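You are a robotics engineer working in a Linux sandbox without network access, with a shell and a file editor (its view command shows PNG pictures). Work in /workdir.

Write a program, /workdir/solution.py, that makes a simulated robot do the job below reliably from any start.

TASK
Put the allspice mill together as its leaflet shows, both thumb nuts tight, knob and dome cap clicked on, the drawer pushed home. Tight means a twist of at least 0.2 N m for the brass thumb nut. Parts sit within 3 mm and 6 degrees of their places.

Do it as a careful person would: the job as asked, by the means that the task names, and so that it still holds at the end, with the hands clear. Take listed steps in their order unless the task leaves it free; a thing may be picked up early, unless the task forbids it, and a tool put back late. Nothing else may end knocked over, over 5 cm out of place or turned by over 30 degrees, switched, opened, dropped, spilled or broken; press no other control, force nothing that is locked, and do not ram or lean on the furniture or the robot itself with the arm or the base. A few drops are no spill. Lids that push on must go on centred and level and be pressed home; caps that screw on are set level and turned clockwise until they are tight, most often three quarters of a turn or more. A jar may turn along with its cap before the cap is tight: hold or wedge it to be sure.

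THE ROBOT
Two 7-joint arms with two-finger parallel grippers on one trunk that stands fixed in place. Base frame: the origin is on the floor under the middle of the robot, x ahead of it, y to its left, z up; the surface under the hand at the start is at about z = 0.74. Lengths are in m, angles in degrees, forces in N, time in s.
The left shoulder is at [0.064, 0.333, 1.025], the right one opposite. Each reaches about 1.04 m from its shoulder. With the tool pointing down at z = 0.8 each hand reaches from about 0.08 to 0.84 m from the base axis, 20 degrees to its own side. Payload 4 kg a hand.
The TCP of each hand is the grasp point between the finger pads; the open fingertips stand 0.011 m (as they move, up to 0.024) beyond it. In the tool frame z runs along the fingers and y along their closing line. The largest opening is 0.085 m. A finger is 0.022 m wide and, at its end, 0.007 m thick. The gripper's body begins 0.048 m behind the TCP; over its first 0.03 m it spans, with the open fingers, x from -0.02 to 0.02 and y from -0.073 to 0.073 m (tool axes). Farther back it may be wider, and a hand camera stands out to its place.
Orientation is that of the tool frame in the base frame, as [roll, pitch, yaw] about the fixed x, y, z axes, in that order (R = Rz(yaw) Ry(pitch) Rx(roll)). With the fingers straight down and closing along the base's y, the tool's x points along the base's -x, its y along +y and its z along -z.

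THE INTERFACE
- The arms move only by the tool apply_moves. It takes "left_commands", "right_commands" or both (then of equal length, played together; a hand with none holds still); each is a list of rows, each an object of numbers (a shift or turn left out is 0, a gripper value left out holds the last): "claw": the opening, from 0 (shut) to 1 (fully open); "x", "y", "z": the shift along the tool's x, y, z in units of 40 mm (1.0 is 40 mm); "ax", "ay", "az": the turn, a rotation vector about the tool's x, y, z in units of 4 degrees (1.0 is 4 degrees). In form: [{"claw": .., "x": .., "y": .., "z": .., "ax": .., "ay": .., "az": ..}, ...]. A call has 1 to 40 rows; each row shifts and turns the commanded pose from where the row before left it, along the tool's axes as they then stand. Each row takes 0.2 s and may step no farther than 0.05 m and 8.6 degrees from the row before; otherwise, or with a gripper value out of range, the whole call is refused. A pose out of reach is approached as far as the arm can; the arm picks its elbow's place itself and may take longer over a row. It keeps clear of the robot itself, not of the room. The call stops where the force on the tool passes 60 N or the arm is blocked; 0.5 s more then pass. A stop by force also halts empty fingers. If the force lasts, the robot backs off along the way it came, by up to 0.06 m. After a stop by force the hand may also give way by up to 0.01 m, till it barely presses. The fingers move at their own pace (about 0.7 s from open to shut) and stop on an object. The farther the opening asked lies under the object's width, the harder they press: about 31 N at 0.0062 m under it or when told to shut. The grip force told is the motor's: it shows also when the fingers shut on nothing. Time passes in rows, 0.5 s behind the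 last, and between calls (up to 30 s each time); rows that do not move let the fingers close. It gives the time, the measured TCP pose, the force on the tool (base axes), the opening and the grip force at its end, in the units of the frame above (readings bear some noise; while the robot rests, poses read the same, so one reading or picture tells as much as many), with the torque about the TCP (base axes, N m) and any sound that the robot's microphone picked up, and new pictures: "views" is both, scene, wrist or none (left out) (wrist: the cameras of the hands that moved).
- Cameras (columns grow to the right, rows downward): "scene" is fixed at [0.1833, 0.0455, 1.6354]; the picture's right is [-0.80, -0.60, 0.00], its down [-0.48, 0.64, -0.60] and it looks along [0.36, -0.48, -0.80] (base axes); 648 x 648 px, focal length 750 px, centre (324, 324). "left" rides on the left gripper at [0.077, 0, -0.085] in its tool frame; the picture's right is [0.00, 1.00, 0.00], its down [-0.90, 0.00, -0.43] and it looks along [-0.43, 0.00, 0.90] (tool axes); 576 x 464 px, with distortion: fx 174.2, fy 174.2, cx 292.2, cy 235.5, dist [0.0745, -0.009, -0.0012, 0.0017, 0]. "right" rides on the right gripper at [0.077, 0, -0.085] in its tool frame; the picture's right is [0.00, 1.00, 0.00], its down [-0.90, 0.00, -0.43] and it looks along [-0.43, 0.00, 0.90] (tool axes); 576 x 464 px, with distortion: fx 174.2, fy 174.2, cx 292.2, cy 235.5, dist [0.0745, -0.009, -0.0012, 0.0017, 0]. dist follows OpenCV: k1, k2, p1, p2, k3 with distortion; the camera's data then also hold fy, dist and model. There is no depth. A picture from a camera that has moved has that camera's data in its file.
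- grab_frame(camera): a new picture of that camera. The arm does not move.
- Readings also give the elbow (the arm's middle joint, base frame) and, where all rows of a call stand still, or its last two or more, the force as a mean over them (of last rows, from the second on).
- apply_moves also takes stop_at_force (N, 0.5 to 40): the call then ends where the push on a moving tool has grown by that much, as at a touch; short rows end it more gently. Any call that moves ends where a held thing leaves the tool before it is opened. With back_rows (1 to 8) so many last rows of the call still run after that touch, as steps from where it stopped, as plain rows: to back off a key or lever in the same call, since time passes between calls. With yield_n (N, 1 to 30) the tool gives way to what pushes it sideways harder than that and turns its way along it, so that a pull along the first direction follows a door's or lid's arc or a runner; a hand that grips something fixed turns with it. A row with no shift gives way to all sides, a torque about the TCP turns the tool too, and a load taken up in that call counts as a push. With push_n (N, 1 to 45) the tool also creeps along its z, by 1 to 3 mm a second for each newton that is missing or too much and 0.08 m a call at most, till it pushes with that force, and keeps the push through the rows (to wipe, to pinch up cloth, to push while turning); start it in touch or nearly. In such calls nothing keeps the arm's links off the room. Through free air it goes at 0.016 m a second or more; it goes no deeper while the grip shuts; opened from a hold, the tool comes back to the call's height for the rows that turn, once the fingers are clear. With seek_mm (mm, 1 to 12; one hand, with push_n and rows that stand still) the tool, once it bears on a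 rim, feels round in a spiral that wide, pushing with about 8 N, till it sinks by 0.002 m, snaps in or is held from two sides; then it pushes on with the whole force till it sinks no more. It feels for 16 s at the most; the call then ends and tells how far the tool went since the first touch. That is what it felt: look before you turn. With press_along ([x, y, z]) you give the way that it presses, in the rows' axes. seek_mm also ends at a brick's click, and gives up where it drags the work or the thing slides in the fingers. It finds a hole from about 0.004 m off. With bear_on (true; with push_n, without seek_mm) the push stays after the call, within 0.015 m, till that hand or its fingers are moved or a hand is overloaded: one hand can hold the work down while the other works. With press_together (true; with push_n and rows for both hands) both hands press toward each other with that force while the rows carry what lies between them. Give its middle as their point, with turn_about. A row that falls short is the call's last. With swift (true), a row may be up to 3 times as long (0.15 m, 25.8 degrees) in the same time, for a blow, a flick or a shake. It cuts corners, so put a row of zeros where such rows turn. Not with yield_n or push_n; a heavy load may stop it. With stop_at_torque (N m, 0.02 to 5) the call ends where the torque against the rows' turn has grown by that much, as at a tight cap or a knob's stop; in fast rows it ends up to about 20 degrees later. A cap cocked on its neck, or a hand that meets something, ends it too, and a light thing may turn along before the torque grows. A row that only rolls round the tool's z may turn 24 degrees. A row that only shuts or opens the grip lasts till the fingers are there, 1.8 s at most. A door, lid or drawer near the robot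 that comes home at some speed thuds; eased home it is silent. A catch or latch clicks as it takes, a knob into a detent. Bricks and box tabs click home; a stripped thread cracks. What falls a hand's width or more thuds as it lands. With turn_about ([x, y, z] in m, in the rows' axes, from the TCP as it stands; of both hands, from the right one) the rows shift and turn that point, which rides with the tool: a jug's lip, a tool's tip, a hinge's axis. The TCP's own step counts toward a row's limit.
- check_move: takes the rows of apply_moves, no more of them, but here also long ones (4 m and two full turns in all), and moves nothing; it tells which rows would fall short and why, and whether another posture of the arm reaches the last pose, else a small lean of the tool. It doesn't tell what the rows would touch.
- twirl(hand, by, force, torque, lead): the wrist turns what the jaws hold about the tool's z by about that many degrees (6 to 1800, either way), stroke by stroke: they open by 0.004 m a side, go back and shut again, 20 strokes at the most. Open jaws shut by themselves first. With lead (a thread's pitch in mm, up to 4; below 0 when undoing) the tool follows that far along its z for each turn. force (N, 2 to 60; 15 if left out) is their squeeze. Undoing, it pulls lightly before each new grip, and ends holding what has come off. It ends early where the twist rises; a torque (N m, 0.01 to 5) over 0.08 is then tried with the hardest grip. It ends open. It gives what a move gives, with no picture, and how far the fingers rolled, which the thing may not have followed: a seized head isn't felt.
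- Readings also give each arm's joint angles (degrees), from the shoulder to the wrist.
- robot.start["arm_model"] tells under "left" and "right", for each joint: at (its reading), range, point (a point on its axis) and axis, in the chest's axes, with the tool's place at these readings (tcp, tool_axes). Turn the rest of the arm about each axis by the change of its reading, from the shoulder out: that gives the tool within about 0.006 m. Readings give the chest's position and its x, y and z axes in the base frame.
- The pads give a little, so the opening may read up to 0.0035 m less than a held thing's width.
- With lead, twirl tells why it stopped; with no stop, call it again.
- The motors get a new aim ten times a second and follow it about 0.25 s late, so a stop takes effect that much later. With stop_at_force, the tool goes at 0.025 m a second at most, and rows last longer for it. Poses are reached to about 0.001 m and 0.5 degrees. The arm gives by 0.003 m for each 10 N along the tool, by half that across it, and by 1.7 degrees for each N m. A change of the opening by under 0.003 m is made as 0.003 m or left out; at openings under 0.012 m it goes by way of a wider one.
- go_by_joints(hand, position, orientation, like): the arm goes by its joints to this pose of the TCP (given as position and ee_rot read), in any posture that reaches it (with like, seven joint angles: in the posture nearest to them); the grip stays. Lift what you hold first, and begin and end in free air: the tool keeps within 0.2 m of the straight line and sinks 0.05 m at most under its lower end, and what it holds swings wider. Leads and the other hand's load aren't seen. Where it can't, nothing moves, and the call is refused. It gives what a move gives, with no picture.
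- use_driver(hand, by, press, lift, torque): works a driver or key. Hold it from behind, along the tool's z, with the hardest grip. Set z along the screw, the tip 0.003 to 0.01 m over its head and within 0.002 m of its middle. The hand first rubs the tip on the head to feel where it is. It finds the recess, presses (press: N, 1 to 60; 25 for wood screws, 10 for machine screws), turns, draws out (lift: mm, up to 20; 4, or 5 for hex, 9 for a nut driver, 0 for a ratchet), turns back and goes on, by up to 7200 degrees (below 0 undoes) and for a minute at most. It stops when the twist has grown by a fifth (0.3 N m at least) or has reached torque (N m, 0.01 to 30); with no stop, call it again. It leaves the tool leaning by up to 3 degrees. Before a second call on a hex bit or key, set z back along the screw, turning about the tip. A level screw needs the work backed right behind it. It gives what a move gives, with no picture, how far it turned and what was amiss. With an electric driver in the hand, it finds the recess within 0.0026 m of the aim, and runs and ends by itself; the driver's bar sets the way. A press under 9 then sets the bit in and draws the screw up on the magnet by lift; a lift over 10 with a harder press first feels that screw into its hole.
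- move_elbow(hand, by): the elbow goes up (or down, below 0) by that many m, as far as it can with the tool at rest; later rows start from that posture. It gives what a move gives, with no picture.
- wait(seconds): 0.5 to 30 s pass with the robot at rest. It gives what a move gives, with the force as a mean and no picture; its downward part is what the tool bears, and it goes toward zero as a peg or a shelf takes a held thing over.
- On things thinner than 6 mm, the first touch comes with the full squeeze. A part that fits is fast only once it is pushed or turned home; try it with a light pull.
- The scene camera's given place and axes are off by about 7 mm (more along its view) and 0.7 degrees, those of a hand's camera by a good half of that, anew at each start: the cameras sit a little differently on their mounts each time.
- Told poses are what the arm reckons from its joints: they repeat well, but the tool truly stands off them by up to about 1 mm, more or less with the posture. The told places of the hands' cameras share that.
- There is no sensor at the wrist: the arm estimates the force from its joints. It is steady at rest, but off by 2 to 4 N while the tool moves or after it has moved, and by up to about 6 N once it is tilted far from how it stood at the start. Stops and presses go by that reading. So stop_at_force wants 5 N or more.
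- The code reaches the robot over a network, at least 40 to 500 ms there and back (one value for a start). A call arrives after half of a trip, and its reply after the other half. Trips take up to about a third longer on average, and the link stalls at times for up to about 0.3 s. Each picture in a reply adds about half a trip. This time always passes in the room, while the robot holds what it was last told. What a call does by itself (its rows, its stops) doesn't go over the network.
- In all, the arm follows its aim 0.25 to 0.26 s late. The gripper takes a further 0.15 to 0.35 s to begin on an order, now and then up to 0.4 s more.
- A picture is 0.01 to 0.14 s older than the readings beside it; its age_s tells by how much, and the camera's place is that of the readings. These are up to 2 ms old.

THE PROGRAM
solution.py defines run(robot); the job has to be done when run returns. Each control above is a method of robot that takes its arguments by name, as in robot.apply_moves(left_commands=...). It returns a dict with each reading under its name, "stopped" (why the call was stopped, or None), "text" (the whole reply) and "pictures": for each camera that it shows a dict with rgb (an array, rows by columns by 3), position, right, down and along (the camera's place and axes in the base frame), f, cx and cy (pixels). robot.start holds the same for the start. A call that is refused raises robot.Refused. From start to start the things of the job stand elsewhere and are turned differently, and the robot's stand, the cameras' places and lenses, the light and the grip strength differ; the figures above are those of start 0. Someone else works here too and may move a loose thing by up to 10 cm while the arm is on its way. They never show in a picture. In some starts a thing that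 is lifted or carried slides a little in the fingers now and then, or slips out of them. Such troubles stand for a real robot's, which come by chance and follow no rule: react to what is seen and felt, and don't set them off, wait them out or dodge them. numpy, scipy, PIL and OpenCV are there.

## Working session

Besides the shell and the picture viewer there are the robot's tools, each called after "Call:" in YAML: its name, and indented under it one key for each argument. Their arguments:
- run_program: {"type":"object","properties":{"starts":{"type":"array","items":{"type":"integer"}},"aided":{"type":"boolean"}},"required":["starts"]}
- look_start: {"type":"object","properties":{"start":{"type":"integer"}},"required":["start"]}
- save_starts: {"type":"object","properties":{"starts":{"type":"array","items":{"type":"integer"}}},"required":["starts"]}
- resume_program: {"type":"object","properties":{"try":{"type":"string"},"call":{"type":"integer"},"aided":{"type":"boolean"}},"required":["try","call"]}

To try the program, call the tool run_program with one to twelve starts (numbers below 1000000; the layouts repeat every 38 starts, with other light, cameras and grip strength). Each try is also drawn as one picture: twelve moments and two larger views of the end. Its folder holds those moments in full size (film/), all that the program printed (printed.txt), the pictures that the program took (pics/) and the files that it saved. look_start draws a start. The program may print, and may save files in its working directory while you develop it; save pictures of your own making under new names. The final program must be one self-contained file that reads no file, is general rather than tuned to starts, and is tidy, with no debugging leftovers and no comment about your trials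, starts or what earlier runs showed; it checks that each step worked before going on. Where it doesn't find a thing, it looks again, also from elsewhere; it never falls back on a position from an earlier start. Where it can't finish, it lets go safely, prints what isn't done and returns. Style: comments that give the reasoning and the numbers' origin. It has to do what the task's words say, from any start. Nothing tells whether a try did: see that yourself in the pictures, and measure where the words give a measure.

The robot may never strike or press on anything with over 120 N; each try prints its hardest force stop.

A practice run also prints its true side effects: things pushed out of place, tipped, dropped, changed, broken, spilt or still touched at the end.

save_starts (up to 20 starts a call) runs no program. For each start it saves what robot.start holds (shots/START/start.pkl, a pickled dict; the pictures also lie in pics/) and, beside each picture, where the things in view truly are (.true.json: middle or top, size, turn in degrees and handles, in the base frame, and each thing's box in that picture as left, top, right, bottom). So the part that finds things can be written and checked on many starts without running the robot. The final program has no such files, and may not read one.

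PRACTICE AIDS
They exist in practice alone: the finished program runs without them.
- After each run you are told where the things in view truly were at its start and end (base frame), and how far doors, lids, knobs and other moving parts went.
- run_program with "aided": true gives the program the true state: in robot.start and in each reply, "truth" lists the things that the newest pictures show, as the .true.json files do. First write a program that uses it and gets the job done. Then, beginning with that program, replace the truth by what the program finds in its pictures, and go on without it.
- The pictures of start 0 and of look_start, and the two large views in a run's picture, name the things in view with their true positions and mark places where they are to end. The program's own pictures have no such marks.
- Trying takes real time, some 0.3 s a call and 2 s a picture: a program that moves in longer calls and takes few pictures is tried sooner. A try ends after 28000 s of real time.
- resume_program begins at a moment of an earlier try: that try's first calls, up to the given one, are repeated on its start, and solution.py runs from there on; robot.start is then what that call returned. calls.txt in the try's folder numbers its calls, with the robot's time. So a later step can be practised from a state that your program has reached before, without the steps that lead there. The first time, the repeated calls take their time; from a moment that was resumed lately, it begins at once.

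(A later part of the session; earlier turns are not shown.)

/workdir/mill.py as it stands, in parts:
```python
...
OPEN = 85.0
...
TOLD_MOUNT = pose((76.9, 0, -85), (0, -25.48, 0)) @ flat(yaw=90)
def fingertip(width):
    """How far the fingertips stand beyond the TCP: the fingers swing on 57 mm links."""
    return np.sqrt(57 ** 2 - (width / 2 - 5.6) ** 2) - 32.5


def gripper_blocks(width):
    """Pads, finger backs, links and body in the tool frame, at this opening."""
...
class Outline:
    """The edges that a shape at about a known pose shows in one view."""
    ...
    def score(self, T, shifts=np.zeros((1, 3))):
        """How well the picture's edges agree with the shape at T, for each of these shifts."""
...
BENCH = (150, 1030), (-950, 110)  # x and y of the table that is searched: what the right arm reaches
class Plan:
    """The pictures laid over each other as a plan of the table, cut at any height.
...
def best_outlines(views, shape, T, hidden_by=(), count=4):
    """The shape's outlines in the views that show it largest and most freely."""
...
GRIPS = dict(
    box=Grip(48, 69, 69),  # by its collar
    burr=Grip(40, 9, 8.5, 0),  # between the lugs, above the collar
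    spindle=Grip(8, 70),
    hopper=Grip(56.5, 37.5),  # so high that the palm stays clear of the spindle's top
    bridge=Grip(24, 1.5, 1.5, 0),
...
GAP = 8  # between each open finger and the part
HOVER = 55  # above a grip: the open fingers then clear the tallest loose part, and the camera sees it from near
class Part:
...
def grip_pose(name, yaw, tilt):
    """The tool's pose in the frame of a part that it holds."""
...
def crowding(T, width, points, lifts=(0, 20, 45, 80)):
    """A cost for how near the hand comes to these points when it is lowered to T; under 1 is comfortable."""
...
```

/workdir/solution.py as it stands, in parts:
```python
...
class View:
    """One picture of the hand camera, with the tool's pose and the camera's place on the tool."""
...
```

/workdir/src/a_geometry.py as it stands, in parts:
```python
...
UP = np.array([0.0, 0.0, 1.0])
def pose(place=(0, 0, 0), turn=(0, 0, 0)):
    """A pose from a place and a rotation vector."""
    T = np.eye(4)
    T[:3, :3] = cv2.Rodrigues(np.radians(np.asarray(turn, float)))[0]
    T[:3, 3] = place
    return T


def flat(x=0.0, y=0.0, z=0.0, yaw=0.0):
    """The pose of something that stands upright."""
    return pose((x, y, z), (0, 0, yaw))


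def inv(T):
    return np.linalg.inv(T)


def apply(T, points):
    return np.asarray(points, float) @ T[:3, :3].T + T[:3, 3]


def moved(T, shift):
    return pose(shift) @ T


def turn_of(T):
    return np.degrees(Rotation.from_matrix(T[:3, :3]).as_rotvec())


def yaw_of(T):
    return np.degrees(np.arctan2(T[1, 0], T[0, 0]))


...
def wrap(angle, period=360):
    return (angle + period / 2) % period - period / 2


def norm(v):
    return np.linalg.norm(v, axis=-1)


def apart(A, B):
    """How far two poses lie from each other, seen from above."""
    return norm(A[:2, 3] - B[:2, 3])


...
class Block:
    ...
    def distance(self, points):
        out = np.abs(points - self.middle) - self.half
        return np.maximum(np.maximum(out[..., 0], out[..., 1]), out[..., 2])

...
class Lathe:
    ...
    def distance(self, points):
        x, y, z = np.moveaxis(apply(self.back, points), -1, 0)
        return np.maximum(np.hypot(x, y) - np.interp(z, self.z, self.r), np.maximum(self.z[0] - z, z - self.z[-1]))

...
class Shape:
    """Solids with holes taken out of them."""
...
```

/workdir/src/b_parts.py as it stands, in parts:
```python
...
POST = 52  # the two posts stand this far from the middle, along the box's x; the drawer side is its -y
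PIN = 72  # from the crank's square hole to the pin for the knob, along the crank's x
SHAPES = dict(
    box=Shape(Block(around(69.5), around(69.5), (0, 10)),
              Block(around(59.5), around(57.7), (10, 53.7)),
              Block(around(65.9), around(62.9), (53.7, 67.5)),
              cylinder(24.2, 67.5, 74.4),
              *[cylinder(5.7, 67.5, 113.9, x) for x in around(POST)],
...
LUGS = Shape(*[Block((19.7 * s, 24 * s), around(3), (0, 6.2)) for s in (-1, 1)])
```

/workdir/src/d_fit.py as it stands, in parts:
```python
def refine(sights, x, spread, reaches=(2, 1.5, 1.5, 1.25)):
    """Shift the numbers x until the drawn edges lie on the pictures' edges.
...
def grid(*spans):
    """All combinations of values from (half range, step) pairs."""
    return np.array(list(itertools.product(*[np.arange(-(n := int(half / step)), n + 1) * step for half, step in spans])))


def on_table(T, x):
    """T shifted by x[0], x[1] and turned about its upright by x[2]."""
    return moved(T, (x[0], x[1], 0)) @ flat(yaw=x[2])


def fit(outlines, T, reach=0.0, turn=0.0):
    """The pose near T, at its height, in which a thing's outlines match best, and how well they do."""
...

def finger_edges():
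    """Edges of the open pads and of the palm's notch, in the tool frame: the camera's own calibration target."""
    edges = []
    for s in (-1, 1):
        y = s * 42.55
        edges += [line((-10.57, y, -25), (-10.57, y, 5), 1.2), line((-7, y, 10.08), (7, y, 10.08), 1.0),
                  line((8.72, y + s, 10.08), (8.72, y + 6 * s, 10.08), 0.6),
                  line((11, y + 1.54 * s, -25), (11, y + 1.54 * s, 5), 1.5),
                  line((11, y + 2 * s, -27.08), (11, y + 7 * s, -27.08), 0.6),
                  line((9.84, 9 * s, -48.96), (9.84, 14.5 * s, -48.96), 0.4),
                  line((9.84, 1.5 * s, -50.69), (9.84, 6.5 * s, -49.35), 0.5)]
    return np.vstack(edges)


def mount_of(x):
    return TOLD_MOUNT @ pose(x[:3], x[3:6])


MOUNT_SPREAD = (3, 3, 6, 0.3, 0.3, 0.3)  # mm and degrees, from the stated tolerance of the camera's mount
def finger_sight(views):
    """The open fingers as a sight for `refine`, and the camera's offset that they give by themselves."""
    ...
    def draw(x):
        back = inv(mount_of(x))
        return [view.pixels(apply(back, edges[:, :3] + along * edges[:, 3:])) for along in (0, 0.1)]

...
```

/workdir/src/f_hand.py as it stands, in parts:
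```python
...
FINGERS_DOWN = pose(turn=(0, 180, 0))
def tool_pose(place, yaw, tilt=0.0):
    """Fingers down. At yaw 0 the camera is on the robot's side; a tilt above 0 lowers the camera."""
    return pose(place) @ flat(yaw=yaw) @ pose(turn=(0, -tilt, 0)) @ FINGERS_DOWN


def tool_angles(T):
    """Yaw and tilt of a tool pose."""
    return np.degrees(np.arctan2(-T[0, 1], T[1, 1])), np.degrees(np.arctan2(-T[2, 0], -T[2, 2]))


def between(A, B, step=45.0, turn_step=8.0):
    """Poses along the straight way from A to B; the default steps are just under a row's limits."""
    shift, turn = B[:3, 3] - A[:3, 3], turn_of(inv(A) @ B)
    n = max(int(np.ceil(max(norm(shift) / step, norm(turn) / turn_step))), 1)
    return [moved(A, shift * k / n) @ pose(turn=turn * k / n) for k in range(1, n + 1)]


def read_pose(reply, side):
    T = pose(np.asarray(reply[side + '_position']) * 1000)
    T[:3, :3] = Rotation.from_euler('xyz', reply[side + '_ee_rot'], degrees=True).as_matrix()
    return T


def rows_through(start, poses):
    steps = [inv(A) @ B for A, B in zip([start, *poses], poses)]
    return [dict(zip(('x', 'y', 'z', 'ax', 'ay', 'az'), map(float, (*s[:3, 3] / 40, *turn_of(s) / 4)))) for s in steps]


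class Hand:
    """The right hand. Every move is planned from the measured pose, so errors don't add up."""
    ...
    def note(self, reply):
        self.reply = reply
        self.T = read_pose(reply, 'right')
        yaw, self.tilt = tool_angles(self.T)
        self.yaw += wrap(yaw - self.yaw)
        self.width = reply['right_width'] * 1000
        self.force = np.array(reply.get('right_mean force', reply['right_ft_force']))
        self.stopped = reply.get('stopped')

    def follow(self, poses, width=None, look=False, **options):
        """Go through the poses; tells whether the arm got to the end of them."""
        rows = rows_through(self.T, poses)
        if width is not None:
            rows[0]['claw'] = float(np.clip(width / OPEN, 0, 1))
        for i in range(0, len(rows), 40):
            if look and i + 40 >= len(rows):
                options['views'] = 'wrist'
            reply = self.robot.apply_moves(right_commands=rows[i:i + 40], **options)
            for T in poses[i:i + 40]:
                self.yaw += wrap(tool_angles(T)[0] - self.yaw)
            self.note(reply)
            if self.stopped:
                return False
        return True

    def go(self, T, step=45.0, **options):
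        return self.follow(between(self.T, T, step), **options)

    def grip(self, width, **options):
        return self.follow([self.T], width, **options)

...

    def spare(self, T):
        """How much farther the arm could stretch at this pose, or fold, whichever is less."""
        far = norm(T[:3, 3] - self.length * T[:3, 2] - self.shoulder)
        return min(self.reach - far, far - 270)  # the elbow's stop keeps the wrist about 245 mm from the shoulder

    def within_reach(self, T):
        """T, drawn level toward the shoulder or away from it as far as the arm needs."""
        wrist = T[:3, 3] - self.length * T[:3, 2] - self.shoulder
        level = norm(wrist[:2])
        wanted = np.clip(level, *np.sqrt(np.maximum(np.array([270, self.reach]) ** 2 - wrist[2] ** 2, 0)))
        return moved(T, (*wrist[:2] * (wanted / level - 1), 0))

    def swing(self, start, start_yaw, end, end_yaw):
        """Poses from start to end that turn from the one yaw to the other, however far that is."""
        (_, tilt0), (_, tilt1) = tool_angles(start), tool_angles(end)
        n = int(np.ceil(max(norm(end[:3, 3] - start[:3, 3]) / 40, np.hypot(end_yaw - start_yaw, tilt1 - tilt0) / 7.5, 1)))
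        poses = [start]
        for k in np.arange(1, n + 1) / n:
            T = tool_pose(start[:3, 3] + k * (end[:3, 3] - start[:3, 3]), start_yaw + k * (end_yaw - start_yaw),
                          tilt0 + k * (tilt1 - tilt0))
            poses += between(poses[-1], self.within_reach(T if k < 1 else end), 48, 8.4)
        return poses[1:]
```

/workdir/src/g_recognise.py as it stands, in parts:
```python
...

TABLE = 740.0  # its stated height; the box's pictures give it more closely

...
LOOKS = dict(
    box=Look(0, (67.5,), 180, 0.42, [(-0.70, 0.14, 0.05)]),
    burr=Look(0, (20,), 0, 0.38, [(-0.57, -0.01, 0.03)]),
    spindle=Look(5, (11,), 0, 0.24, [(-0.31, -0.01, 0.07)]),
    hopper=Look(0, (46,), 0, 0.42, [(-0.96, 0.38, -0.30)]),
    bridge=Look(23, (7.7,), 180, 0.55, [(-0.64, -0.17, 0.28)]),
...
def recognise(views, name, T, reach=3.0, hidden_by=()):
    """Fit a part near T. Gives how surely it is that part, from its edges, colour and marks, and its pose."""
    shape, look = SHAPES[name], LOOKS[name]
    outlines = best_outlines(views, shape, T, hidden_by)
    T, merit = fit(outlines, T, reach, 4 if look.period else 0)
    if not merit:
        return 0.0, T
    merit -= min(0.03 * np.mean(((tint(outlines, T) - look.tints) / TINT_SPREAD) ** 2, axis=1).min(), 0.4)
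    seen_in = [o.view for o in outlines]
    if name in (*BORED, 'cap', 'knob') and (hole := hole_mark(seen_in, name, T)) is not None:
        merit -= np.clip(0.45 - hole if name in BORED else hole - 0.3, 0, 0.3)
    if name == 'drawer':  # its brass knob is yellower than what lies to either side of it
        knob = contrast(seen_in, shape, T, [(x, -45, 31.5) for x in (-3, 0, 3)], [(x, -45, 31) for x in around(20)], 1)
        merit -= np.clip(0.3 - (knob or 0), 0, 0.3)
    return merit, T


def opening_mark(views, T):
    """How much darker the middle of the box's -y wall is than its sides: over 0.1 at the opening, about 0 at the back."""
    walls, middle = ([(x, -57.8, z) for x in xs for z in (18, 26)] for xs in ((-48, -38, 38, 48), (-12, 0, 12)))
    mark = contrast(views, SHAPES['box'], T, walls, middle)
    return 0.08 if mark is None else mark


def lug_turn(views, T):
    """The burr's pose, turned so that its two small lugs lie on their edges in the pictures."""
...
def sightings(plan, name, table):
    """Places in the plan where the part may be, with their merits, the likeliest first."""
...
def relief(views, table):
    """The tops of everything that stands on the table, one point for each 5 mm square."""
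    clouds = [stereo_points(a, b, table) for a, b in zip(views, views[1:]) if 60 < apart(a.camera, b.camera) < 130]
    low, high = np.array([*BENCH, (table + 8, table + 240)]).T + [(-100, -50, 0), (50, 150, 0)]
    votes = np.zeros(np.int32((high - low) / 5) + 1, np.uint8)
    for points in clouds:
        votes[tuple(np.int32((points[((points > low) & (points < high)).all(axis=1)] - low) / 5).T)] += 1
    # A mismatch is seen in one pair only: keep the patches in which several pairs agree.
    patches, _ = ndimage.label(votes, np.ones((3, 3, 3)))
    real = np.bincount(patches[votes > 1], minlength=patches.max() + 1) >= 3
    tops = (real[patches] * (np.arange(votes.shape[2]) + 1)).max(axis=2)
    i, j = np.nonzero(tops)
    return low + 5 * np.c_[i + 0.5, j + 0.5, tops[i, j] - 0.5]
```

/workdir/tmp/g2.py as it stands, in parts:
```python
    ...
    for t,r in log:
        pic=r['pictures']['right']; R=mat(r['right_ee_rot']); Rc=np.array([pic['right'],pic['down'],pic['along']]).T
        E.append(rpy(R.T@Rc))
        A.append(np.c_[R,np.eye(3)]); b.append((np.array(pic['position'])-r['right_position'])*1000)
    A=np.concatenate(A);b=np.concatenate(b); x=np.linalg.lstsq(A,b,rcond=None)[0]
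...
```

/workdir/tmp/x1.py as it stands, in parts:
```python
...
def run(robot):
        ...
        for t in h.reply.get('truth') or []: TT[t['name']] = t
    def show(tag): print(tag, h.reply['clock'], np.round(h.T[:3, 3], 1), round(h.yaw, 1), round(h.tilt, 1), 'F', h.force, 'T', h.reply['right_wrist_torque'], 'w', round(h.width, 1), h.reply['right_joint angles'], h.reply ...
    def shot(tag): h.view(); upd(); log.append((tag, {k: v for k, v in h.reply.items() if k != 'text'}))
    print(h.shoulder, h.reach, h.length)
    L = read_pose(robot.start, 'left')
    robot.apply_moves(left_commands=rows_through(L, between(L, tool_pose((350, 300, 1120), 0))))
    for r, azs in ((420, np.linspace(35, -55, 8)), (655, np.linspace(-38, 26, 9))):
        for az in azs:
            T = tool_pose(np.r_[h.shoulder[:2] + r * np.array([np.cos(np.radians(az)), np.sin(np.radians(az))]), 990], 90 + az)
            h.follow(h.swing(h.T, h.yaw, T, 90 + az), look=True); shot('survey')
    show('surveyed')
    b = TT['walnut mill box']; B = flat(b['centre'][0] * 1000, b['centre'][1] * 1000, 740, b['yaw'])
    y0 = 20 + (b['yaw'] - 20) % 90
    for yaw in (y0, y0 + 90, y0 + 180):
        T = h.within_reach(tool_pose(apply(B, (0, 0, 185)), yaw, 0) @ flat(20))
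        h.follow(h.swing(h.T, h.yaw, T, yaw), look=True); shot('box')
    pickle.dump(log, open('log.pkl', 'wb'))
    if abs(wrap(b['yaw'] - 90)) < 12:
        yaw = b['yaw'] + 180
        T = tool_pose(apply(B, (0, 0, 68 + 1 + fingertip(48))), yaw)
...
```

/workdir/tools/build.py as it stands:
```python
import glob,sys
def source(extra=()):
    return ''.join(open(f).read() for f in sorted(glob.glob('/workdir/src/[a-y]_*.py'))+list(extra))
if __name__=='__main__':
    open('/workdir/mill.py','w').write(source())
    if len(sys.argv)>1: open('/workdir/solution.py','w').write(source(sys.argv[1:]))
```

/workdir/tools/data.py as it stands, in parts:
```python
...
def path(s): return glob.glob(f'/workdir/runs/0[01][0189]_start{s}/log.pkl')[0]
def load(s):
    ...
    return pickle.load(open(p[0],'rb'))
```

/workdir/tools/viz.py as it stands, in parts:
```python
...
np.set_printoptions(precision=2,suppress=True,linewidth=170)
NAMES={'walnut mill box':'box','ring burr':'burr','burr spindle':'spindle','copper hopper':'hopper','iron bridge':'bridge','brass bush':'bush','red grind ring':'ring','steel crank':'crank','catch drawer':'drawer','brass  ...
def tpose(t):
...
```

View /workdir/tmp/m.png

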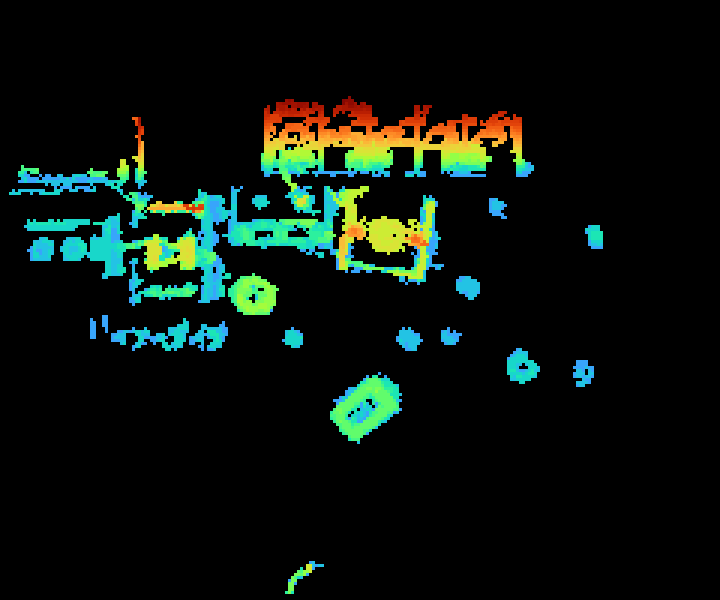

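```bash
cd /workdir && python3 - <<'E'
s=open('src/d_fit.py').read()
old=s[s.index('def on_table'):s.index('def finger_edges')]
new='''def fit(outlines, T, spread, search=(0,) * 6, frame=None):
    """The pose near T in which a thing's outlines match best, and how well they do.

    `spread` tells how far the thing is likely to be shifted along and turned about the axes of `frame` (its own,
    if none is given); 0 holds it fast. `search` tells how far each of the six is tried out first."""
    outlines = [o for o in outlines if len(o.points) >= 8]
    if not outlines:
        return T, 0.0
    frame, spread = T if frame is None else frame, np.array(spread, float)
    shares = np.array([o.share / o.scale ** 2 for o in outlines])
    shares /= shares.sum()

    def at(x):
        return frame @ pose(x[:3], x[3:]) @ inv(frame) @ T

    step = min(o.scale for o in outlines)
    turn_step = np.degrees(1.5 * step / norm(apply(inv(frame) @ T, outlines[0].points)).max())
    shifts, best = grid(*[(half, step) for half in search[:3]]), (-1.0, None)
    for turn in grid(*[(half, turn_step) for half in search[3:]]):
        turned = at(np.r_[0, 0, 0, turn])
        scores = sum(share * o.score(turned, shifts @ frame[:3, :3].T) for o, share in zip(outlines, shares))
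        if scores.max() > best[0]:
            best = scores.max(), np.r_[shifts[scores.argmax()], turn]
    free = np.eye(6)[:, spread > 0]
    sights = [(o.view.rgb, 1.0, lambda x, o=o: o.draw(at(free @ x))) for o in outlines]
    found = at(free @ refine(sights, best[1] @ free, spread @ free))
    return found, float(sum(share * o.score(found)[0] for o, share in zip(outlines, shares)))


def fit_upright(outlines, T, reach, turn=0.0):
    """`fit` for a thing that stands at a known height, within `reach` of T and turned by up to `turn`."""
    return fit(outlines, T, (reach + 1, reach + 1, 0, 0, 0, 2 * turn), (reach, reach, 0, 0, 0, turn))


'''
s=s.replace(old,new)
s+='''

def calibrate(views, box_views, B):
    """The camera's mount and the box's pose, from the open fingers and from the box as seen from several sides."""
    fingers, x = finger_sight(views)
    x = np.r_[x, np.zeros(4)]

    def box_at(x):
        return B @ flat(*x[6:])

    sights = [(view.rgb, 0.3, lambda x, o=Outline(view, SHAPES['box'], B): o.draw(box_at(x), mount_of(x)))
              for view in box_views]
    x = refine([fingers, *sights], x, (*MOUNT_SPREAD, 5, 5, 1.5, 3), (3, 2, 1.5, 1.5, 1.25))
    return mount_of(x), box_at(x)
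'''
open('src/d_fit.py','w').write(s)
s=open('src/g_recognise.py').read()
s=s.replace("fit(outlines, T, reach, 4 if look.period else 0)","fit_upright(outlines, T, reach, 4 if look.period else 0)")
s=s.replace("[(-100, -50, 0), (50, 150, 0)]","[(50, -50, 0), (50, 150, 0)]")
open('src/g_recognise.py','w').write(s)
s=open('src/b_parts.py').read()
s+="TIP = Shape(*SHAPES['spindle'].solids[-2:])  # the spindle's square and pin\n"
open('src/b_parts.py','w').write(s)

s=open('src/f_hand.py').read()
s=s.replace('''    def grip(self, width, **options):''','''    def settle(self, T):
        """Go to T and take out what the arm falls short by."""
        for _ in range(3):
            self.go(T)
            if norm(self.T[:3, 3] - T[:3, 3]) < 0.3 and norm(turn_of(inv(T) @ self.T)) < 0.25:
                break

    def stay(self, rows, **options):
        """Rows that stand still, for the pushing and feeling that the arm does by itself."""
        return self.follow([self.T] * rows, **options)

    def grip(self, width, **options):''')
s=s.replace('''    def spare(self, T):''','''    def middle_yaw(self, T):
        """The yaw at which the last joint is in the middle of its range, with the hand at T."""
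        return 180 + np.degrees(np.arctan2(*(T[:3, 3] - self.shoulder)[1::-1]))

    def yaw_at(self, T):
        """The yaw of T, counted so that it lies within the last joint's range."""
        return self.middle_yaw(T) + wrap(tool_angles(T)[0] - self.middle_yaw(T))

    def strain(self, T, rise=0.0):
        """A cost for how near the joints come to their ends at T and on the way up from it; under 1 is comfortable."""
        spare = min(self.spare(T), self.spare(moved(T, rise * UP)))
        twist = abs(self.yaw_at(T) - self.middle_yaw(T))  # the joint ends at 175
        return max(1 - spare / 25, 0) ** 2 + max(-spare, 0) * 5 + max((twist - 120) / 30, 0) ** 4

    def spare(self, T):''')
s=s.replace('''    def swing(self, start, start_yaw, end, end_yaw):
        """Poses from start to end that turn from the one yaw to the other, however far that is."""
        (_, tilt0), (_, tilt1) = tool_angles(start), tool_angles(end)
''','''    def swing(self, start, start_yaw, end, end_yaw):
        """Poses from start to end that turn from the one yaw to the other, however far that is."""
        tilt0, tilt1 = tool_angles(start)[1], tool_angles(end)[1]
''')
open('src/f_hand.py','w').write(s)
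E
cat > src/i_bench.py <<'E'


# ---------------------------------------------------------------------------
# What stands where, and moving about above it
# ---------------------------------------------------------------------------

LOOKOUT = 250  # above the table: the camera sees half of the bench, and the fingers clear the mill and the signs


class Trouble(Exception):
    """A step didn't work, but may when it is tried again."""


class Bench:
    def __init__(self, hand):
        self.hand = hand
        self.table = TABLE
        self.parts, self.clutter = [], np.zeros((0, 3))
        self.held, self.hold = None, None  # the part in the hand, and its pose in the tool's frame

    def part(self, name):
        return next(p for p in self.parts if p.name == name)

    def obstacles(self, *without):
        return np.vstack([self.clutter] + [p.points for p in self.parts if p not in without])

    def travel(self, goal, width=None, yaw=None, look=True):
        """Go up, across at a height that clears all near the way, and down to the goal."""
        hand, yaw = self.hand, self.hand.yaw_at(goal) if yaw is None else yaw
        if apart(hand.T, goal) < 12 and abs(yaw - hand.yaw) < 10:
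            poses = between(hand.T, hand.within_reach(goal))
        else:
            points, way = self.obstacles(self.held), (goal - hand.T)[:2, 3]
            off = points[:, :2] - hand.T[:2, 3]
            off -= np.clip(off @ way / max(way @ way, 1), 0, 1)[:, None] * way
            hanging = 30 if self.held is None else max(hand.T[2, 3] - apply(hand.T @ self.hold, self.held.rims)[:, 2].min(), 30)
            height = points[norm(off) < 115, 2].max(initial=self.table) + hanging + 15  # the camera stands out by 100
            up, over = (moved(T, max(height - T[2, 3], 0) * UP) for T in (hand.T, goal))
            poses = [hand.T]
            for start_yaw, end, end_yaw in ((hand.yaw, up, hand.yaw), (hand.yaw, over, yaw), (yaw, goal, yaw)):
                poses += hand.swing(poses[-1], start_yaw, end, end_yaw)
                poses.append(poses[-1])  # a row's pause, or the arm would cut the corner
            poses = poses[1:-1]
        arrived = hand.follow(poses, width, look)
        self.check_hold()
        if not arrived:
            raise Trouble(f'the arm stopped on its way ({hand.stopped})')

    def check_hold(self):
        """The pads give by up to 3.5 mm; a narrower opening means that the part is gone."""
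        if self.held and self.hand.width < GRIPS[self.held.name].width - 5:
            name, self.held.T, self.held = self.held.name, self.hand.T @ self.hold, None
            raise Trouble(f'the {name} slipped out of the fingers')

    def look_from(self, T):
        self.travel(self.hand.within_reach(T), OPEN)
        return self.hand.view()

    def sweep(self):
        """Pictures of the whole bench, about 90 mm apart: along a near line, and back along an arc at full reach."""
        height, stops = self.table + LOOKOUT, []
        for y in np.linspace(-90, -720, 8):
            stops.append(tool_pose((420, y, height), 90))
        for bearing in np.linspace(-30, 26, 8):
            stops.append(tool_pose(apply(flat(*self.hand.shoulder[:2], height, bearing), (655, 0, 0)), 90 + bearing))
        return [self.look_from(T) for T in stops]

    def survey(self):
        """Measure the camera's mount, and find all parts and whatever else stands about."""
        views = self.sweep()
        self.use_mount(mount_of(finger_sight(views)[1]), views)
        tops = self.clutter = relief(views, self.table)
        boxes = sightings(Plan(views), 'box', self.table)
        if not boxes:
            raise Trouble("the mill's box wasn't found")
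        B = boxes[0][1]
        self.parts = [Part('box', B)]
        middle = self.hand.middle_yaw(B)
        close = [self.look_from(tool_pose(apply(B, (0, 0, 185)), middle + turn) @ flat(10)) for turn in (-100, 0, 100)]
        views += close
        B = fit_upright(best_outlines(close, SHAPES['box'], B), B, 5, 2)[0]
        B = max(B, B @ flat(yaw=180), key=lambda T: opening_mark(views, T))
        mount, B = calibrate(views, close + [o.view for o in best_outlines(views[:-3], SHAPES['box'], B)], B)
        self.use_mount(mount, views)
        self.table, self.parts = B[2, 3], [Part('box', B)]
        plan = Plan(views)
        found = [(merit, name, T) for name in ORDER_OF_WORK for merit, T in sightings(plan, name, self.table)]
        for _, name, T in sorted(found, key=lambda f: -f[0]):  # where two parts claim a thing, the surer one gets it
            if sum(p.name == name for p in self.parts) < 1 + (name == 'nut') and self.is_free(T):
                self.parts.append(Part(name, lug_turn(views, T) if name == 'burr' else T))
        self.clutter = tops
        for part in self.parts:
            self.forget_clutter(part)

    def use_mount(self, mount, views):
        self.hand.mount = mount
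        for view in views:
            view.mount = mount

    def is_free(self, T, *without):
        """Whether no known part takes up this place."""
        return all(p.shape.distance(apply(inv(p.T), T[:3, 3] + 3 * UP)) > 3 and apart(p.T, T) > 12
                   for p in self.parts if p not in without)

    def forget_clutter(self, part):
        """Take a part's own points out of the clutter; stereo smears them by some 10 mm."""
        hull = cv2.convexHull(part.points[:, :2].astype(np.float32))
        inside = np.array([cv2.pointPolygonTest(hull, tuple(p), True) for p in self.clutter[:, :2].tolist()])
        self.clutter = self.clutter[(inside < -12) | (self.clutter[:, 2] < part.T[2, 3] + 2)]

    def spot(self, part, view):
        """Measure a part's place in a near picture; tells whether it is still there."""
        merit, T = recognise([view], part.name, part.T, 9)
        if merit < LOOKS[part.name].least:
            return False
        T = recognise([view], part.name, T, 1)[1]
        if part.name == 'burr':
            T = min((lug_turn([view], T) @ flat(yaw=half) for half in (0, 180)), key=lambda L: abs(yaw_of(inv(T) @ L)))
            T = fit([Outline(view, LUGS, T, [(part.shape, T)])], T, (0, 0, 0, 0, 0, 3))[0]
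        part.T = T
        return True

    def search(self, part):
        """Find a part that isn't where it was: first near by, from three sides, then on the whole bench."""
        place = np.r_[part.T[:2, 3], self.table + 210]
        middle = self.hand.middle_yaw(part.T)
        views = [self.look_from(tool_pose(place, middle + turn) @ flat(-20)) for turn in (-110, 0, 110)]
        for region in ([(c - 170, c + 170) for c in place[:2]], BENCH):
            if region is BENCH:
                views += self.sweep()
            plan, foot = Plan(views, region), LOOKS[part.name].foot
            for table in {self.table, self.table - foot}:  # on the stand, or off it
                for _, T in sightings(plan, part.name, table):
                    if self.is_free(T, part):
                        part.T = part.home = lug_turn(views, T) if part.name == 'burr' else T
                        return
        raise Trouble(f"the {part.name} wasn't found")
E
cat > src/j_job.py <<'E'


# ---------------------------------------------------------------------------
# The job
# ---------------------------------------------------------------------------

# The leaflet's steps. place: of the part's foot in the box's frame; period: the turn after which it fits again;
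# rise: how far above its place it first meets the mill.
Step = collections.namedtuple('Step', 'name place period rise')
STEPS = (
    Step('burr', (0, 0, 68), 180, 7),
    Step('spindle', (0, 0, 57), 90, 31),
    Step('hopper', (0, 0, 68), 15, 107),
    Step('bridge', (0, 0, 114), 180, 61),
    Step('nut', (POST, 0, 128), 15, 5),
    Step('nut', (-POST, 0, 128), 15, 5),
    Step('bush', (0, 0, 114), 15, 61),
    Step('ring', (0, 0, 134), 15, 41),
    Step('crank', (0, 0, 148), 360, 27),
    Step('cap', (0, 0, 164), 15, 11),
    Step('knob', (PIN, 0, 153), 15, 14),
    Step('drawer', (0, -31, 10), 360, 0),
)
ORDER_OF_WORK = tuple(dict.fromkeys(step.name for step in STEPS))
SIGHT = 25  # above the first touch: from there the camera sees past the held part
DRAWER_OUT = pose((0, -93, 2.2))  # from its place: clear of the box, and midway between the opening's floor and top
DRAWER_IN = pose((0, -16, 2.2))  # as far as the fingers can go before they meet the box's top


class Job(Bench):
    def __init__(self, robot):
        super().__init__(Hand(robot))
        self.placed = []

    @property
    def box(self):
        return self.part('box')

    # --- Planning

    def seat_cost(self, step, tool, points):
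        """The cost of setting a part into its place with the tool at this pose."""
        width = GRIPS[step.name].width + GAP
        if step.name == 'drawer':
            ends = [moved(tool, self.box.T[:3, :3] @ shift[:3, 3]) for shift in (DRAWER_OUT, DRAWER_IN)]
            facing_out = 5 * (tool[:3, 0] @ self.box.T[:3, 1] > 0)  # the camera must look toward the opening
            return facing_out + sum(self.hand.strain(T, 40) + crowding(T, width, points) for T in ends)
        return self.hand.strain(tool, step.rise + SIGHT) + crowding(tool, width, points)

    def seats(self, step):
        return [self.box.T @ flat(*step.place, yaw) for yaw in range(0, 360, step.period)]

    def choose_grip(self, part, step):
        """The tool's pose on the part that suits best, both where the part lies and where it goes."""
        grip, points, best = GRIPS[part.name], self.obstacles(part), (np.inf, None)
        yaws = range(0, 360, 15) if grip.closing is None else (grip.closing, grip.closing + 180)
        seat = self.seats(step)[0]
        for tilt in (0, -10, 10, -20, 20, -30, 30, -40):
            if (lean := abs(tilt) / 10) > best[0]:
                break
            at_seat = {yaw: self.seat_cost(step, seat @ grip_pose(part.name, yaw, tilt), points) for yaw in yaws}
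            for yaw in yaws:
                G = grip_pose(part.name, yaw, tilt)
                tool = part.T @ G
                cost = lean + self.hand.strain(tool, HOVER) + crowding(tool, grip.width + 2 * GAP, points)
                cost += min(c for other, c in at_seat.items() if (other - yaw) % step.period == 0)
                if cost < best[0]:
                    best = cost, G
        return best[1]

    # --- Taking a part

    def take(self, part, choose):
        """Look at the part from just above, until it is where it was thought to be; then grip and lift it."""
        hand, width = self.hand, GRIPS[part.name].width
        for _ in range(5):
            G, thought = choose(), part.T
            self.travel(moved(part.T @ G, HOVER * UP), width + 2 * GAP)
            if not self.spot(part, hand.view()):
                self.search(part)
            elif apart(thought, part.T) < 5 and abs(yaw_of(inv(thought) @ part.T)) < 10:
                break
        else:
            raise Trouble(f"the {part.name} couldn't be made out")
        goal = part.T @ G
        hand.go(moved(goal, 22 * UP))
        self.lower(goal)
        if norm(hand.T[:3, 3] - goal[:3, 3]) < 2.5:
            hand.grip(width - 10)  # 6 mm under the width gives the full squeeze
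            if -4.5 < hand.width - width < 2:
                # The pads centre the part and square it up; along them it stays as it stood.
                off = inv(hand.T) @ goal
                keeps_turn = part.name in ('burr', 'spindle')
                self.held, self.hold = part, pose(off[:3, 3] * (1, 0, 1), turn_of(off) * (0, 1, keeps_turn)) @ inv(G)
                return
        self.let_go(width)
        raise Trouble(f"the {part.name} wasn't gripped")

    def lower(self, goal, force=6):
        """Go to the goal gently, stopping at a touch; the estimated force drifts, so only a second stop counts."""
        for _ in range(4):
            before = self.hand.T
            if self.hand.go(goal, 4, stop_at_force=force):
                break
            self.check_hold()
            if norm((self.hand.T - before)[:3, 3]) < 1.5 or norm((self.hand.T - goal)[:3, 3]) < 1.5:
                break

    def let_go(self, width, rise=HOVER):
        """Open, and go straight up."""
        hand, self.held = self.hand, None
        hand.grip(width + 2 * GAP)
        hand.follow(hand.swing(hand.T, hand.yaw, moved(hand.T, rise * UP), hand.yaw), look=True)

    # --- Looking at the mill

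    def in_the_way(self, view, *without):
        """The shapes that may hide something on the mill."""
        shapes = [(p.shape, p.T) for p in (self.box, *self.placed) if p not in without]
        return shapes + ([(self.held.shape, view.tool @ self.hold)] if self.held and self.held not in without else [])

    def measure_hold(self, view):
        """See how the part sits between the pads. It can slide along them and turn about the line of the squeeze."""
        part, width = self.held, GRIPS[self.held.name].width
        T, pads = view.tool @ self.hold, view.tool @ flat(z=fingertip(width) - 5)
        fingers = [(Shape(*gripper_blocks(width)), view.tool)]
        outline = [Outline(view, part.shape, T, fingers, held=True)]
        turn = 2 if part.name == 'burr' else 0
        found, match = fit(outline, T, (0.5, 0.2, 0.15, 0.2, 0.5, turn), frame=pads)
        slid, other = fit(outline, T, (5, 0.2, 5, 0.2, 10, turn), (12, 0, 12, 0, 24, 0), pads)
        slid, other = fit([Outline(view, part.shape, slid, fingers, held=True)], slid, (3, 0.2, 3, 0.2, 5, turn), frame=pads)
        self.hold = inv(view.tool) @ (slid if other > match + 0.06 else found)
        return max(match, other)

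    def measure_box(self, view):
        """Measure the box anew from the posture in which the arm is about to work, so that the arm's errors cancel."""
        box = self.box
        B, match = fit_upright([Outline(view, box.shape, box.T, self.in_the_way(view, box))], box.T, 4, 1.5)
        if match > 0.3:
            self.shift_mill(B)
        return match

    def shift_mill(self, B):
        change = B @ inv(self.box.T)
        for part in (self.box, *self.placed):
            part.T = change @ part.T

    def measure_seat(self, step, view):
        """How far the spindle's top or the crank's pin stands off its place, as both have play."""
        if step.name in ('bush', 'ring', 'crank', 'cap'):
            spindle = self.part('spindle')
            T, match = fit_upright([Outline(view, TIP, spindle.T, self.in_the_way(view, spindle))], spindle.T, 4)
            return (T - spindle.T)[:3, 3] * (match > 0.35)
        if step.name == 'knob':
            crank = self.part('crank')
            T, match = fit([Outline(view, crank.shape, crank.T, self.in_the_way(view, crank))], crank.T,
                           (1.5, 1, 0.3, 0, 3, 4), (2, 2, 0, 0, 5, 8))
            if match > 0.25:
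                return apply(T, (PIN, 0, 19)) - apply(self.box.T, np.add(step.place, (0, 0, step.rise)))
        return np.zeros(3)

    def height_above(self, part, view):
        """How far above its place a part shows in the picture, and how well it matches there."""
        T, match = fit([Outline(view, part.shape, part.T, self.in_the_way(view, part))], part.T,
                       (0.3, 0.3, 10, 0, 0, 0), (0, 0, 15, 0, 0, 0))
        return T[2, 3] - part.T[2, 3], match

    # --- Setting a part in

    def aim(self, step, offset):
        """Bring the held part to `offset` from its place, and measure both there. Gives the place."""
        part, points = self.held, self.obstacles(self.held)
        for _ in range(3):
            index = np.argmin([self.seat_cost(step, T @ inv(self.hold), points) +
                               abs(self.hand.yaw_at(T @ inv(self.hold)) - self.hand.yaw) / 900 for T in self.seats(step)])
            thought = self.seats(step)[index] @ offset @ inv(self.hold)
            self.travel(thought)
            view = self.hand.view()
            self.measure_hold(view)
            self.measure_box(view)
            seat = moved(self.seats(step)[index], self.measure_seat(step, view))
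            change = inv(thought) @ seat @ offset @ inv(self.hold)
            if norm(change[:3, 3]) < 8 and norm(turn_of(change)) < 5:
                break
        return seat

    def sink(self, seat, slack=1.5):
        """Lower the held part to within `slack` of the seat, feeling for the hole wherever it bears on a rim."""
        hand = self.hand

        def left():
            return (hand.T @ self.hold - seat)[2, 3]

        self.lower(moved(seat @ inv(self.hold), -1.5 * UP))
        for _ in range(3):
            if left() < slack:
                return True
            before = left()
            hand.stay(3, push_n=9, seek_mm=5, press_along=list(-hand.T[2, :3]))
            self.check_hold()
            if left() > before - 1:
                break
        return left() < slack

    def set_in(self, step):
        hand, part = self.hand, self.held
        for _ in range(3):
            seat = self.aim(step, flat(z=step.rise + SIGHT))
            hand.settle(moved(seat @ inv(self.hold), (step.rise + 4) * UP))
            if self.snap(seat) if step.name in ('cap', 'knob') else self.sink(seat, 3 if step.name == 'nut' else 1.5):
                return seat
            hand.go(moved(hand.T, (seat[2, 3] + step.rise + 8 - (hand.T @ self.hold)[2, 3]) * UP))
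        raise Trouble(f"the {part.name} doesn't go into its place")

    def snap(self, seat):
        """Push the cap or the knob over its pin until it clicks."""
        hand = self.hand
        if not self.sink(seat, 5):
            return False
        for force in (15, 22, 30):
            hand.go(moved(hand.T, -12 * UP), 1.5, stop_at_force=force)
            if 'snap' in hand.reply['text']:
                return True
        return False

    def do(self, step):
        hand = self.hand
        part = min((p for p in self.parts if p.name == step.name and p not in self.placed),
                   key=lambda p: apart(p.T, self.seats(step)[0]))
        self.take(part, lambda: self.choose_grip(part, step))
        if step.name == 'drawer':
            return self.slide_in(step)
        seat = self.set_in(step)
        if step.name == 'bridge':  # the crank's weight will lean the spindle to +x, so use up the play the other way
            hand.go(moved(hand.T, -1.2 * self.box.T[:3, 0]))
        part.T = seat
        self.placed.append(part)
        if step.name == 'nut':
            self.screw_down(part)
        self.let_go(GRIPS[part.name].width, max(step.rise, 40))
        self.height_above(part, hand.view())

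    def screw_down(self, nut):
        hand, width = self.hand, GRIPS['nut'].width
        place = nut.T[:3, 3] + (fingertip(width) + 3 - 6) * UP
        middle = hand.middle_yaw(nut.T)
        self.held = None
        for stroke in range(14):
            hand.grip(width + GAP)
            start = tool_pose(place, middle + 120)
            hand.follow(hand.roll(start, middle + 120))
            hand.settle(start)
            hand.grip(width - 10)
            if not hand.follow([hand.T @ flat(z=a / 360, yaw=a) for a in range(12, 241, 12)], stop_at_torque=0.3):
                break
        nut.T = moved(nut.T, -6 * UP)

    def slide_in(self, step):
        hand, drawer = self.hand, self.held
        seat = self.aim(step, DRAWER_OUT)
        hand.settle(seat @ DRAWER_OUT @ inv(self.hold))
        self.lower(seat @ DRAWER_IN @ inv(self.hold))
        drawer.T = hand.T @ self.hold
        self.let_go(GRIPS['drawer'].width, 45)
        hand.grip(0)
        pushing = seat @ tool_pose((0, -52.3 - 11, 14 + fingertip(0)), yaw_of(inv(seat) @ hand.T @ inv(FINGERS_DOWN)))
        behind = moved(pushing, -26 * seat[:3, 1])
        hand.follow(between(hand.T, moved(behind, 45 * UP)) + between(moved(behind, 45 * UP), behind))
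        self.lower(moved(pushing, 4 * seat[:3, 1]), 8)
        drawer.T = seat
        hand.go(behind)
        hand.go(moved(behind, 100 * UP), look=True)

    def run(self):
        left = read_pose(self.hand.robot.start, 'left')
        self.hand.robot.apply_moves(left_commands=rows_through(left, between(left, tool_pose((350, 300, 1120), 0))))
        self.survey()
        self.part('spindle').T[:3, :3] = self.part('bridge').T[:3, :3]
        for step in STEPS:
            self.do(step)
E
python3 - <<'E'
s=open('/workdir/src/f_hand.py').read()
s+='''
    def roll(self, end, end_yaw):
        """Poses to `end`, which lies close by, that make most of the turn in the longer rows of a pure roll."""
        turn = self.yaw - end_yaw
        poses = [self.T @ flat(yaw=turn * k) for k in np.linspace(0, 1, int(abs(turn) / 23) + 2)[1:]]
        return poses + between(poses[-1], end)
'''
open('/workdir/src/f_hand.py','w').write(s)
E
cat > tmp/dbg.py <<'E'


# ---- debugging aids, not part of the final program
import pickle, traceback, time as _time
np.set_printoptions(precision=2, suppress=True, linewidth=200)
_N={'walnut mill box':'box','ring burr':'burr','burr spindle':'spindle','copper hopper':'hopper','iron bridge':'bridge','brass bush':'bush','red grind ring':'ring','steel crank':'crank','catch drawer':'drawer','brass thumb nut':'nut','black dome cap':'cap','walnut crank knob':'knob'}
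_LOG=open('log.txt','w'); _SHOTS=[]; _J=[None]
def P(*a):
    h=_J[0].hand
    print(f"{h.reply['clock']:.0f}", *a, file=_LOG, flush=True)
def V6(T): return np.r_[T[:3,3],turn_of(T)]
class Spy:
    def __init__(s,r): s.r=r; s.start=r.start; s.Refused=r.Refused; s.n=0
    def __getattr__(s,k):
        f=getattr(s.r,k)
        def g(**kw):
            rep=f(**kw); s.n+=1
            o={a:b for a,b in kw.items() if 'commands' not in a}
            rows=kw.get('right_commands') or []
            t=rep.get('text','')
            extra=' | '.join(l for l in t.split('\n') if not l.startswith(('left_','right_','clock','chest','truth')) and l.strip() and 'pics/' not in l)[:400]
            print(f"    #{s.n} {rep.get('clock')} {k} n={len(rows)} {'claw=%.0f'%(rows[0]['claw']*85) if rows and 'claw' in rows[0] else ''} {o} ->", np.array(rep.get('right_position',[0]))*1000, rep.get('right_ee_rot'), 'F',rep.get('right_mean force',rep.get('right_ft_force')),'T',rep.get('right_wrist_torque'),'w',rep.get('right_width'),rep.get('right_grasp_force'),extra, file=_LOG, flush=True)
            return rep
        return g
def shot(tag,view,items):
    uvs=[]
    for shape,T,hid,held in items:
        o=Outline(view,shape,T,hid,held)
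        if len(o.points): uvs.append(o.draw(T)[0])
    if not uvs: return
    size=300; a=uvs[0]; lo=a.min(0)-14; hi=a.max(0)+14; c=(lo+hi)/2; S=size/(hi-lo).max()
    M=np.array([[S,0,size/2-c[0]*S],[0,S,size/2-c[1]*S]])
    im=cv2.warpAffine(view.rgb[...,::-1].copy(),M,(size,size),flags=cv2.INTER_CUBIC); im=(255*(im/255.)**0.7).astype(np.uint8)
    for uv,col in zip(uvs,((0,255,0),(255,0,255),(255,255,0))):
        for p in uv@M[:,:2].T+M[:,2]:
            if abs(p).max()<5000: cv2.circle(im,(int(round(p[0]*4)),int(round(p[1]*4))),3,col,-1,cv2.LINE_AA,2)
    cv2.putText(im,tag,(3,14),0,0.45,(255,255,255),1,cv2.LINE_AA)
    cv2.imwrite(f'z{len(_SHOTS):03d}_{tag.split()[0]}_{tag.split()[1]}.jpg',im,[1,92]); _SHOTS.append(tag)
def keep(tag,j,view,**more):
    d=dict(tag=tag,clock=j.hand.reply['clock'],view={k:(cv2.imencode('.png',v)[1] if k=='rgb' else v) for k,v in view.__dict__.items() if k not in('field','free')},parts=[(p.name,p.T,p in j.placed,p is j.held) for p in j.parts],hold=j.hold,truth=j.hand.reply.get('truth'),**more)
    pickle.dump(d,open('views.pkl','ab'))
def wrapm(cls,name):
    def deco(f):
        orig=getattr(cls,name); setattr(cls,name,lambda s,*a,**k:f(orig,s,*a,**k))
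    return deco
def true_of(j,part):
    c=[t for t in j.hand.reply.get('truth') or [] if _N.get(t['name'])==part.name]
    if not c: return ''
    t=min(c,key=lambda t:norm(np.array(t['centre'][:2])*1000-part.T[:2,3]))
    return f"truth {np.array(t['centre'])*1000} foot {t['foot_top_z'][0]*1000:.0f} yaw {t['yaw']} tilt {t['tilt']}"
@wrapm(Bench,'survey')
def _(o,j):
    o(j); P('mount',V6(inv(TOLD_MOUNT)@j.hand.mount),'table %.1f'%j.table,'bias',np.median(j.hand.biases,axis=0),'cpu %.0f'%_time.process_time())
    P(' '.join(f'{p.name} {p.T[0,3]:.0f},{p.T[1,3]:.0f},{yaw_of(p.T):.0f};' for p in j.parts))
    pickle.dump(dict(parts=[(p.name,p.T) for p in j.parts],clutter=j.clutter,table=j.table,mount=j.hand.mount,start={k:v for k,v in j.hand.robot.start.items() if k!='pictures'}),open('bench.pkl','wb'))
@wrapm(Bench,'spot')
def _(o,j,part,view):
    keep('spot',j,view,name=part.name); T=part.T; r=o(j,part,view)
    m=recognise([view],part.name,part.T,1)[0]
    P('spot',part.name,r,'merit %.2f'%m,'moved',(part.T-T)[:3,3],'%.1f'%yaw_of(inv(T)@part.T),'tool yaw %.0f tilt %.0f'%(j.hand.yaw,j.hand.tilt),true_of(j,part))
    shot(f'spot {part.name} {m:.2f}',view,[(part.shape,part.T,(),False)]); return r
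@wrapm(Job,'measure_hold')
def _(o,j,view):
    keep('hold',j,view,name=j.held.name); H=j.hold; m=o(j,view); pads=flat(z=fingertip(j.hand.width)-5)
    P('hold',j.held.name,'q %.2f'%m,V6(inv(pads)@j.hold@inv(H)@pads),'w %.1f'%j.hand.width,'tool yaw %.0f tilt %.0f'%(j.hand.yaw,j.hand.tilt))
    shot(f'hold {j.held.name} {m:.2f}',view,[(j.held.shape,view.tool@j.hold,[(Shape(*gripper_blocks(GRIPS[j.held.name].width)),view.tool)],True)]); return m
@wrapm(Job,'measure_box')
def _(o,j,view):
    B=j.box.T; m=o(j,view); P('box q %.2f'%m,(j.box.T-B)[:2,3],'%.2f'%yaw_of(inv(B)@j.box.T)); return m
@wrapm(Job,'measure_seat')
def _(o,j,step,view):
    d=o(j,step,view)
    if step.name in('bush','ring','crank','cap','knob'):
        P('seat off (box frame)',d@j.box.T[:3,:3])
        if step.name!='knob': sp=j.part('spindle'); shot(f'tip {step.name}',view,[(TIP,moved(sp.T,d),j.in_the_way(view,sp),False)])
        else: c=j.part('crank'); shot('pin knob',view,[(c.shape,moved(c.T,d),j.in_the_way(view,c),False)])
    return d
@wrapm(Job,'sink')
def _(o,j,seat,*a):
    n=j.hand.robot.n; r=o(j,seat,*a); P('sink',j.held.name,r,'calls',j.hand.robot.n-n,'off (tool frame xy, z)',np.r_[((j.hand.T@j.hold-seat)[:3,3]@j.hand.T[:3,:3])[:2],(j.hand.T@j.hold-seat)[2,3]]); return r
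@wrapm(Job,'height_above')
def _(o,j,part,view):
    keep('check',j,view,name=part.name); r=o(j,part,view); P('check',part.name,'dz %.1f q %.2f'%r,true_of(j,part))
    shot(f'check {part.name} {r[0]:.1f} {r[1]:.2f}',view,[(part.shape,moved(part.T,r[0]*UP),j.in_the_way(view,part),False)]); return r
_ti=Trouble.__init__
def _t(s,m): P('TROUBLE',m); _ti(s,m)
Trouble.__init__=_t
def run(robot):
    j=_J[0]=Job(Spy(robot))
    try: j.run()
    except Exception: traceback.print_exc(file=_LOG); print(traceback.format_exc()[-300:])
    P('end cpu %.0f'%_time.process_time()); _LOG.close()
E
python3 tools/build.py tmp/dbg.py && python3 -c "import solution"
```

```text
(no output)
```

```bash
cd /workdir && cat > tmp/mock.py <<'E'
import sys,os,pickle; sys.path.insert(0,'/workdir'); os.makedirs('/tmp/mock',exist_ok=True); os.chdir('/tmp/mock')
import solution as S, numpy as np
from solution import *
L=pickle.load(open('/workdir/runs/013_start8/log.pkl','rb'))
class R:
    class Refused(Exception): pass
    def __init__(s):
        s.start=pickle.load(open('/workdir/shots/8/start.pkl','rb')); s.T=read_pose(s.start,'right'); s.w=85; s.t=0
    def rep(s):
        return dict(clock=s.t,right_position=s.T[:3,3]/1000,right_ee_rot=Rotation.from_matrix(s.T[:3,:3]).as_euler('xyz',degrees=True),right_ft_force=[0,0,0],right_wrist_torque=[0,0,0],right_width=s.w/1000,stopped=None,text='snap')
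    def apply_moves(s,right_commands=(),**k):
        assert len(right_commands)<=40
        for r in right_commands:
            sh=np.array([r[a] for a in 'xyz'])*40; tu=np.array([r['a'+a] for a in 'xyz'])*4
            assert norm(sh)<=50 and (norm(tu)<=8.6 or norm(tu[:2])+norm(sh)<1e-6 and norm(tu)<=24),(sh,tu)
            s.T=s.T@pose(sh,tu); s.t+=.2
            if 'claw' in r: w=r['claw']*85; s.w=w+8 if w<s.w-12 and w<60 else w
        s.t+=.8
        return s.rep()
    def twirl(s,**k): return s.rep()
n=[0]
def view(h):
    i=n[0]; n[0]+=1
    r=L[[0,1,2,3,4,5,6,7,9,10,11,12,13,14,15,16,17,18,19][i]][1] if i<19 else min(L,key=lambda l:apart(read_pose(l[1],'right'),h.T))[1]
    v=View(r['pictures']['right'],85,h.mount); h.biases.append(np.zeros(3))
    if i>=19: v.tool=h.T
    return v
Hand.view=view
Bench.spot=lambda *a:True
Bench.check_hold=lambda *a:None
_h=Job.measure_hold
def mh(j,v): H=j.hold; _h(j,v); j.hold=H; return 1
Job.measure_hold=mh
_b=Job.measure_box
def mb(j,v): B=j.box.T; _b(j,v); j.shift_mill(B); return 1
Job.measure_box=mb
S.run(R())
E
export OMP_NUM_THREADS=1 OPENBLAS_NUM_THREADS=1; time python3 tmp/mock.py; grep -v '^    #' /tmp/mock/log.txt | cut -c1-200 | tail -30
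```

```text
/tmp/mock.py", line 15, in apply_moves
    assert norm(sh)<=50 and (norm(tu)<=8.6 or norm(tu[:2])+norm(sh)<1e-6 and norm(tu)<=24),(sh,tu)
           ^^^^^^^^^^^^^^^^^^^^^^^^^^^^^^^^^^^^^^^^^^^^^^^^^^^^^^^^^^^^^^^^^^^^^^^^^^^^^^^
AssertionError: (array([-0.  ,  0.  ,  0.03]), array([-0.,  0., 12.]))

108 check hopper dz 12.7 q 0.03 
118 hold bridge q 0.04 [ -1.69   0.09 -11.98   0.1  -11.97  -0.01] w 22.0 tool yaw 82 tilt -0
118 box q -0.02 [0. 0.] 0.00
123 sink bridge True calls 1 off (tool frame xy, z) [-0.   0.  -1.5]
127 check bridge dz 10.9 q 0.08 
137 hold nut q 0.12 [ 10.32  -0.04 -10.86   0.03 -10.61  -0.  ] w 24.0 tool yaw 52 tilt -0
137 box q 0.03 [0. 0.] 0.00
139 sink nut True calls 1 off (tool frame xy, z) [-0.   0.  -1.5]
Traceback (most recent call last):
  File "/workdir/solution.py", line 1430, in run
    try: j.run()
         ~~~~~^^
  File "/workdir/solution.py", line 1340, in run
    self.do(step)
    ~~~~~~~^^^^^^
  File "/workdir/solution.py", line 1299, in do
    self.screw_down(part)
    ~~~~~~~~~~~~~~~^^^^^^
  File "/workdir/solution.py", line 1314, in screw_down
    if not hand.follow([hand.T @ flat(z=a / 360, yaw=a) for a in range(12, 241, 12)], stop_at_torque=0.3):
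           ~~~~~~~~~~~^^^^^^^^^^^^^^^^^^^^^^^^^^^^^^^^^^^^^^^^^^^^^^^^^^^^^^^^^^^^^^^^^^^^^^^^^^^^^^^^^^^
  File "/workdir/solution.py", line 669, in follow
    reply = self.robot.apply_moves(right_commands=rows[i:i + 40], **options)
  File "/workdir/solution.py", line 1357, in g
    rep=f(**kw); s.n+=1
  File "/workdir/tmp/mock.py", line 15, in apply_moves
    assert norm(sh)<=50 and (norm(tu)<=8.6 or norm(tu[:2])+norm(sh)<1e-6 and norm(tu)<=24),(sh,tu)
           ^^^^^^^^^^^^^^^^^^^^^^^^^^^^^^^^^^^^^^^^^^^^^^^^^^^^^^^^^^^^^^^^^^^^^^^^^^^^^^^
AssertionError: (array([-0.  ,  0.  ,  0.03]), array([-0.,  0., 12.]))
145 end cpu 17
real	0m17.088s
user	0m16.887s
sys	0m0.087s
```

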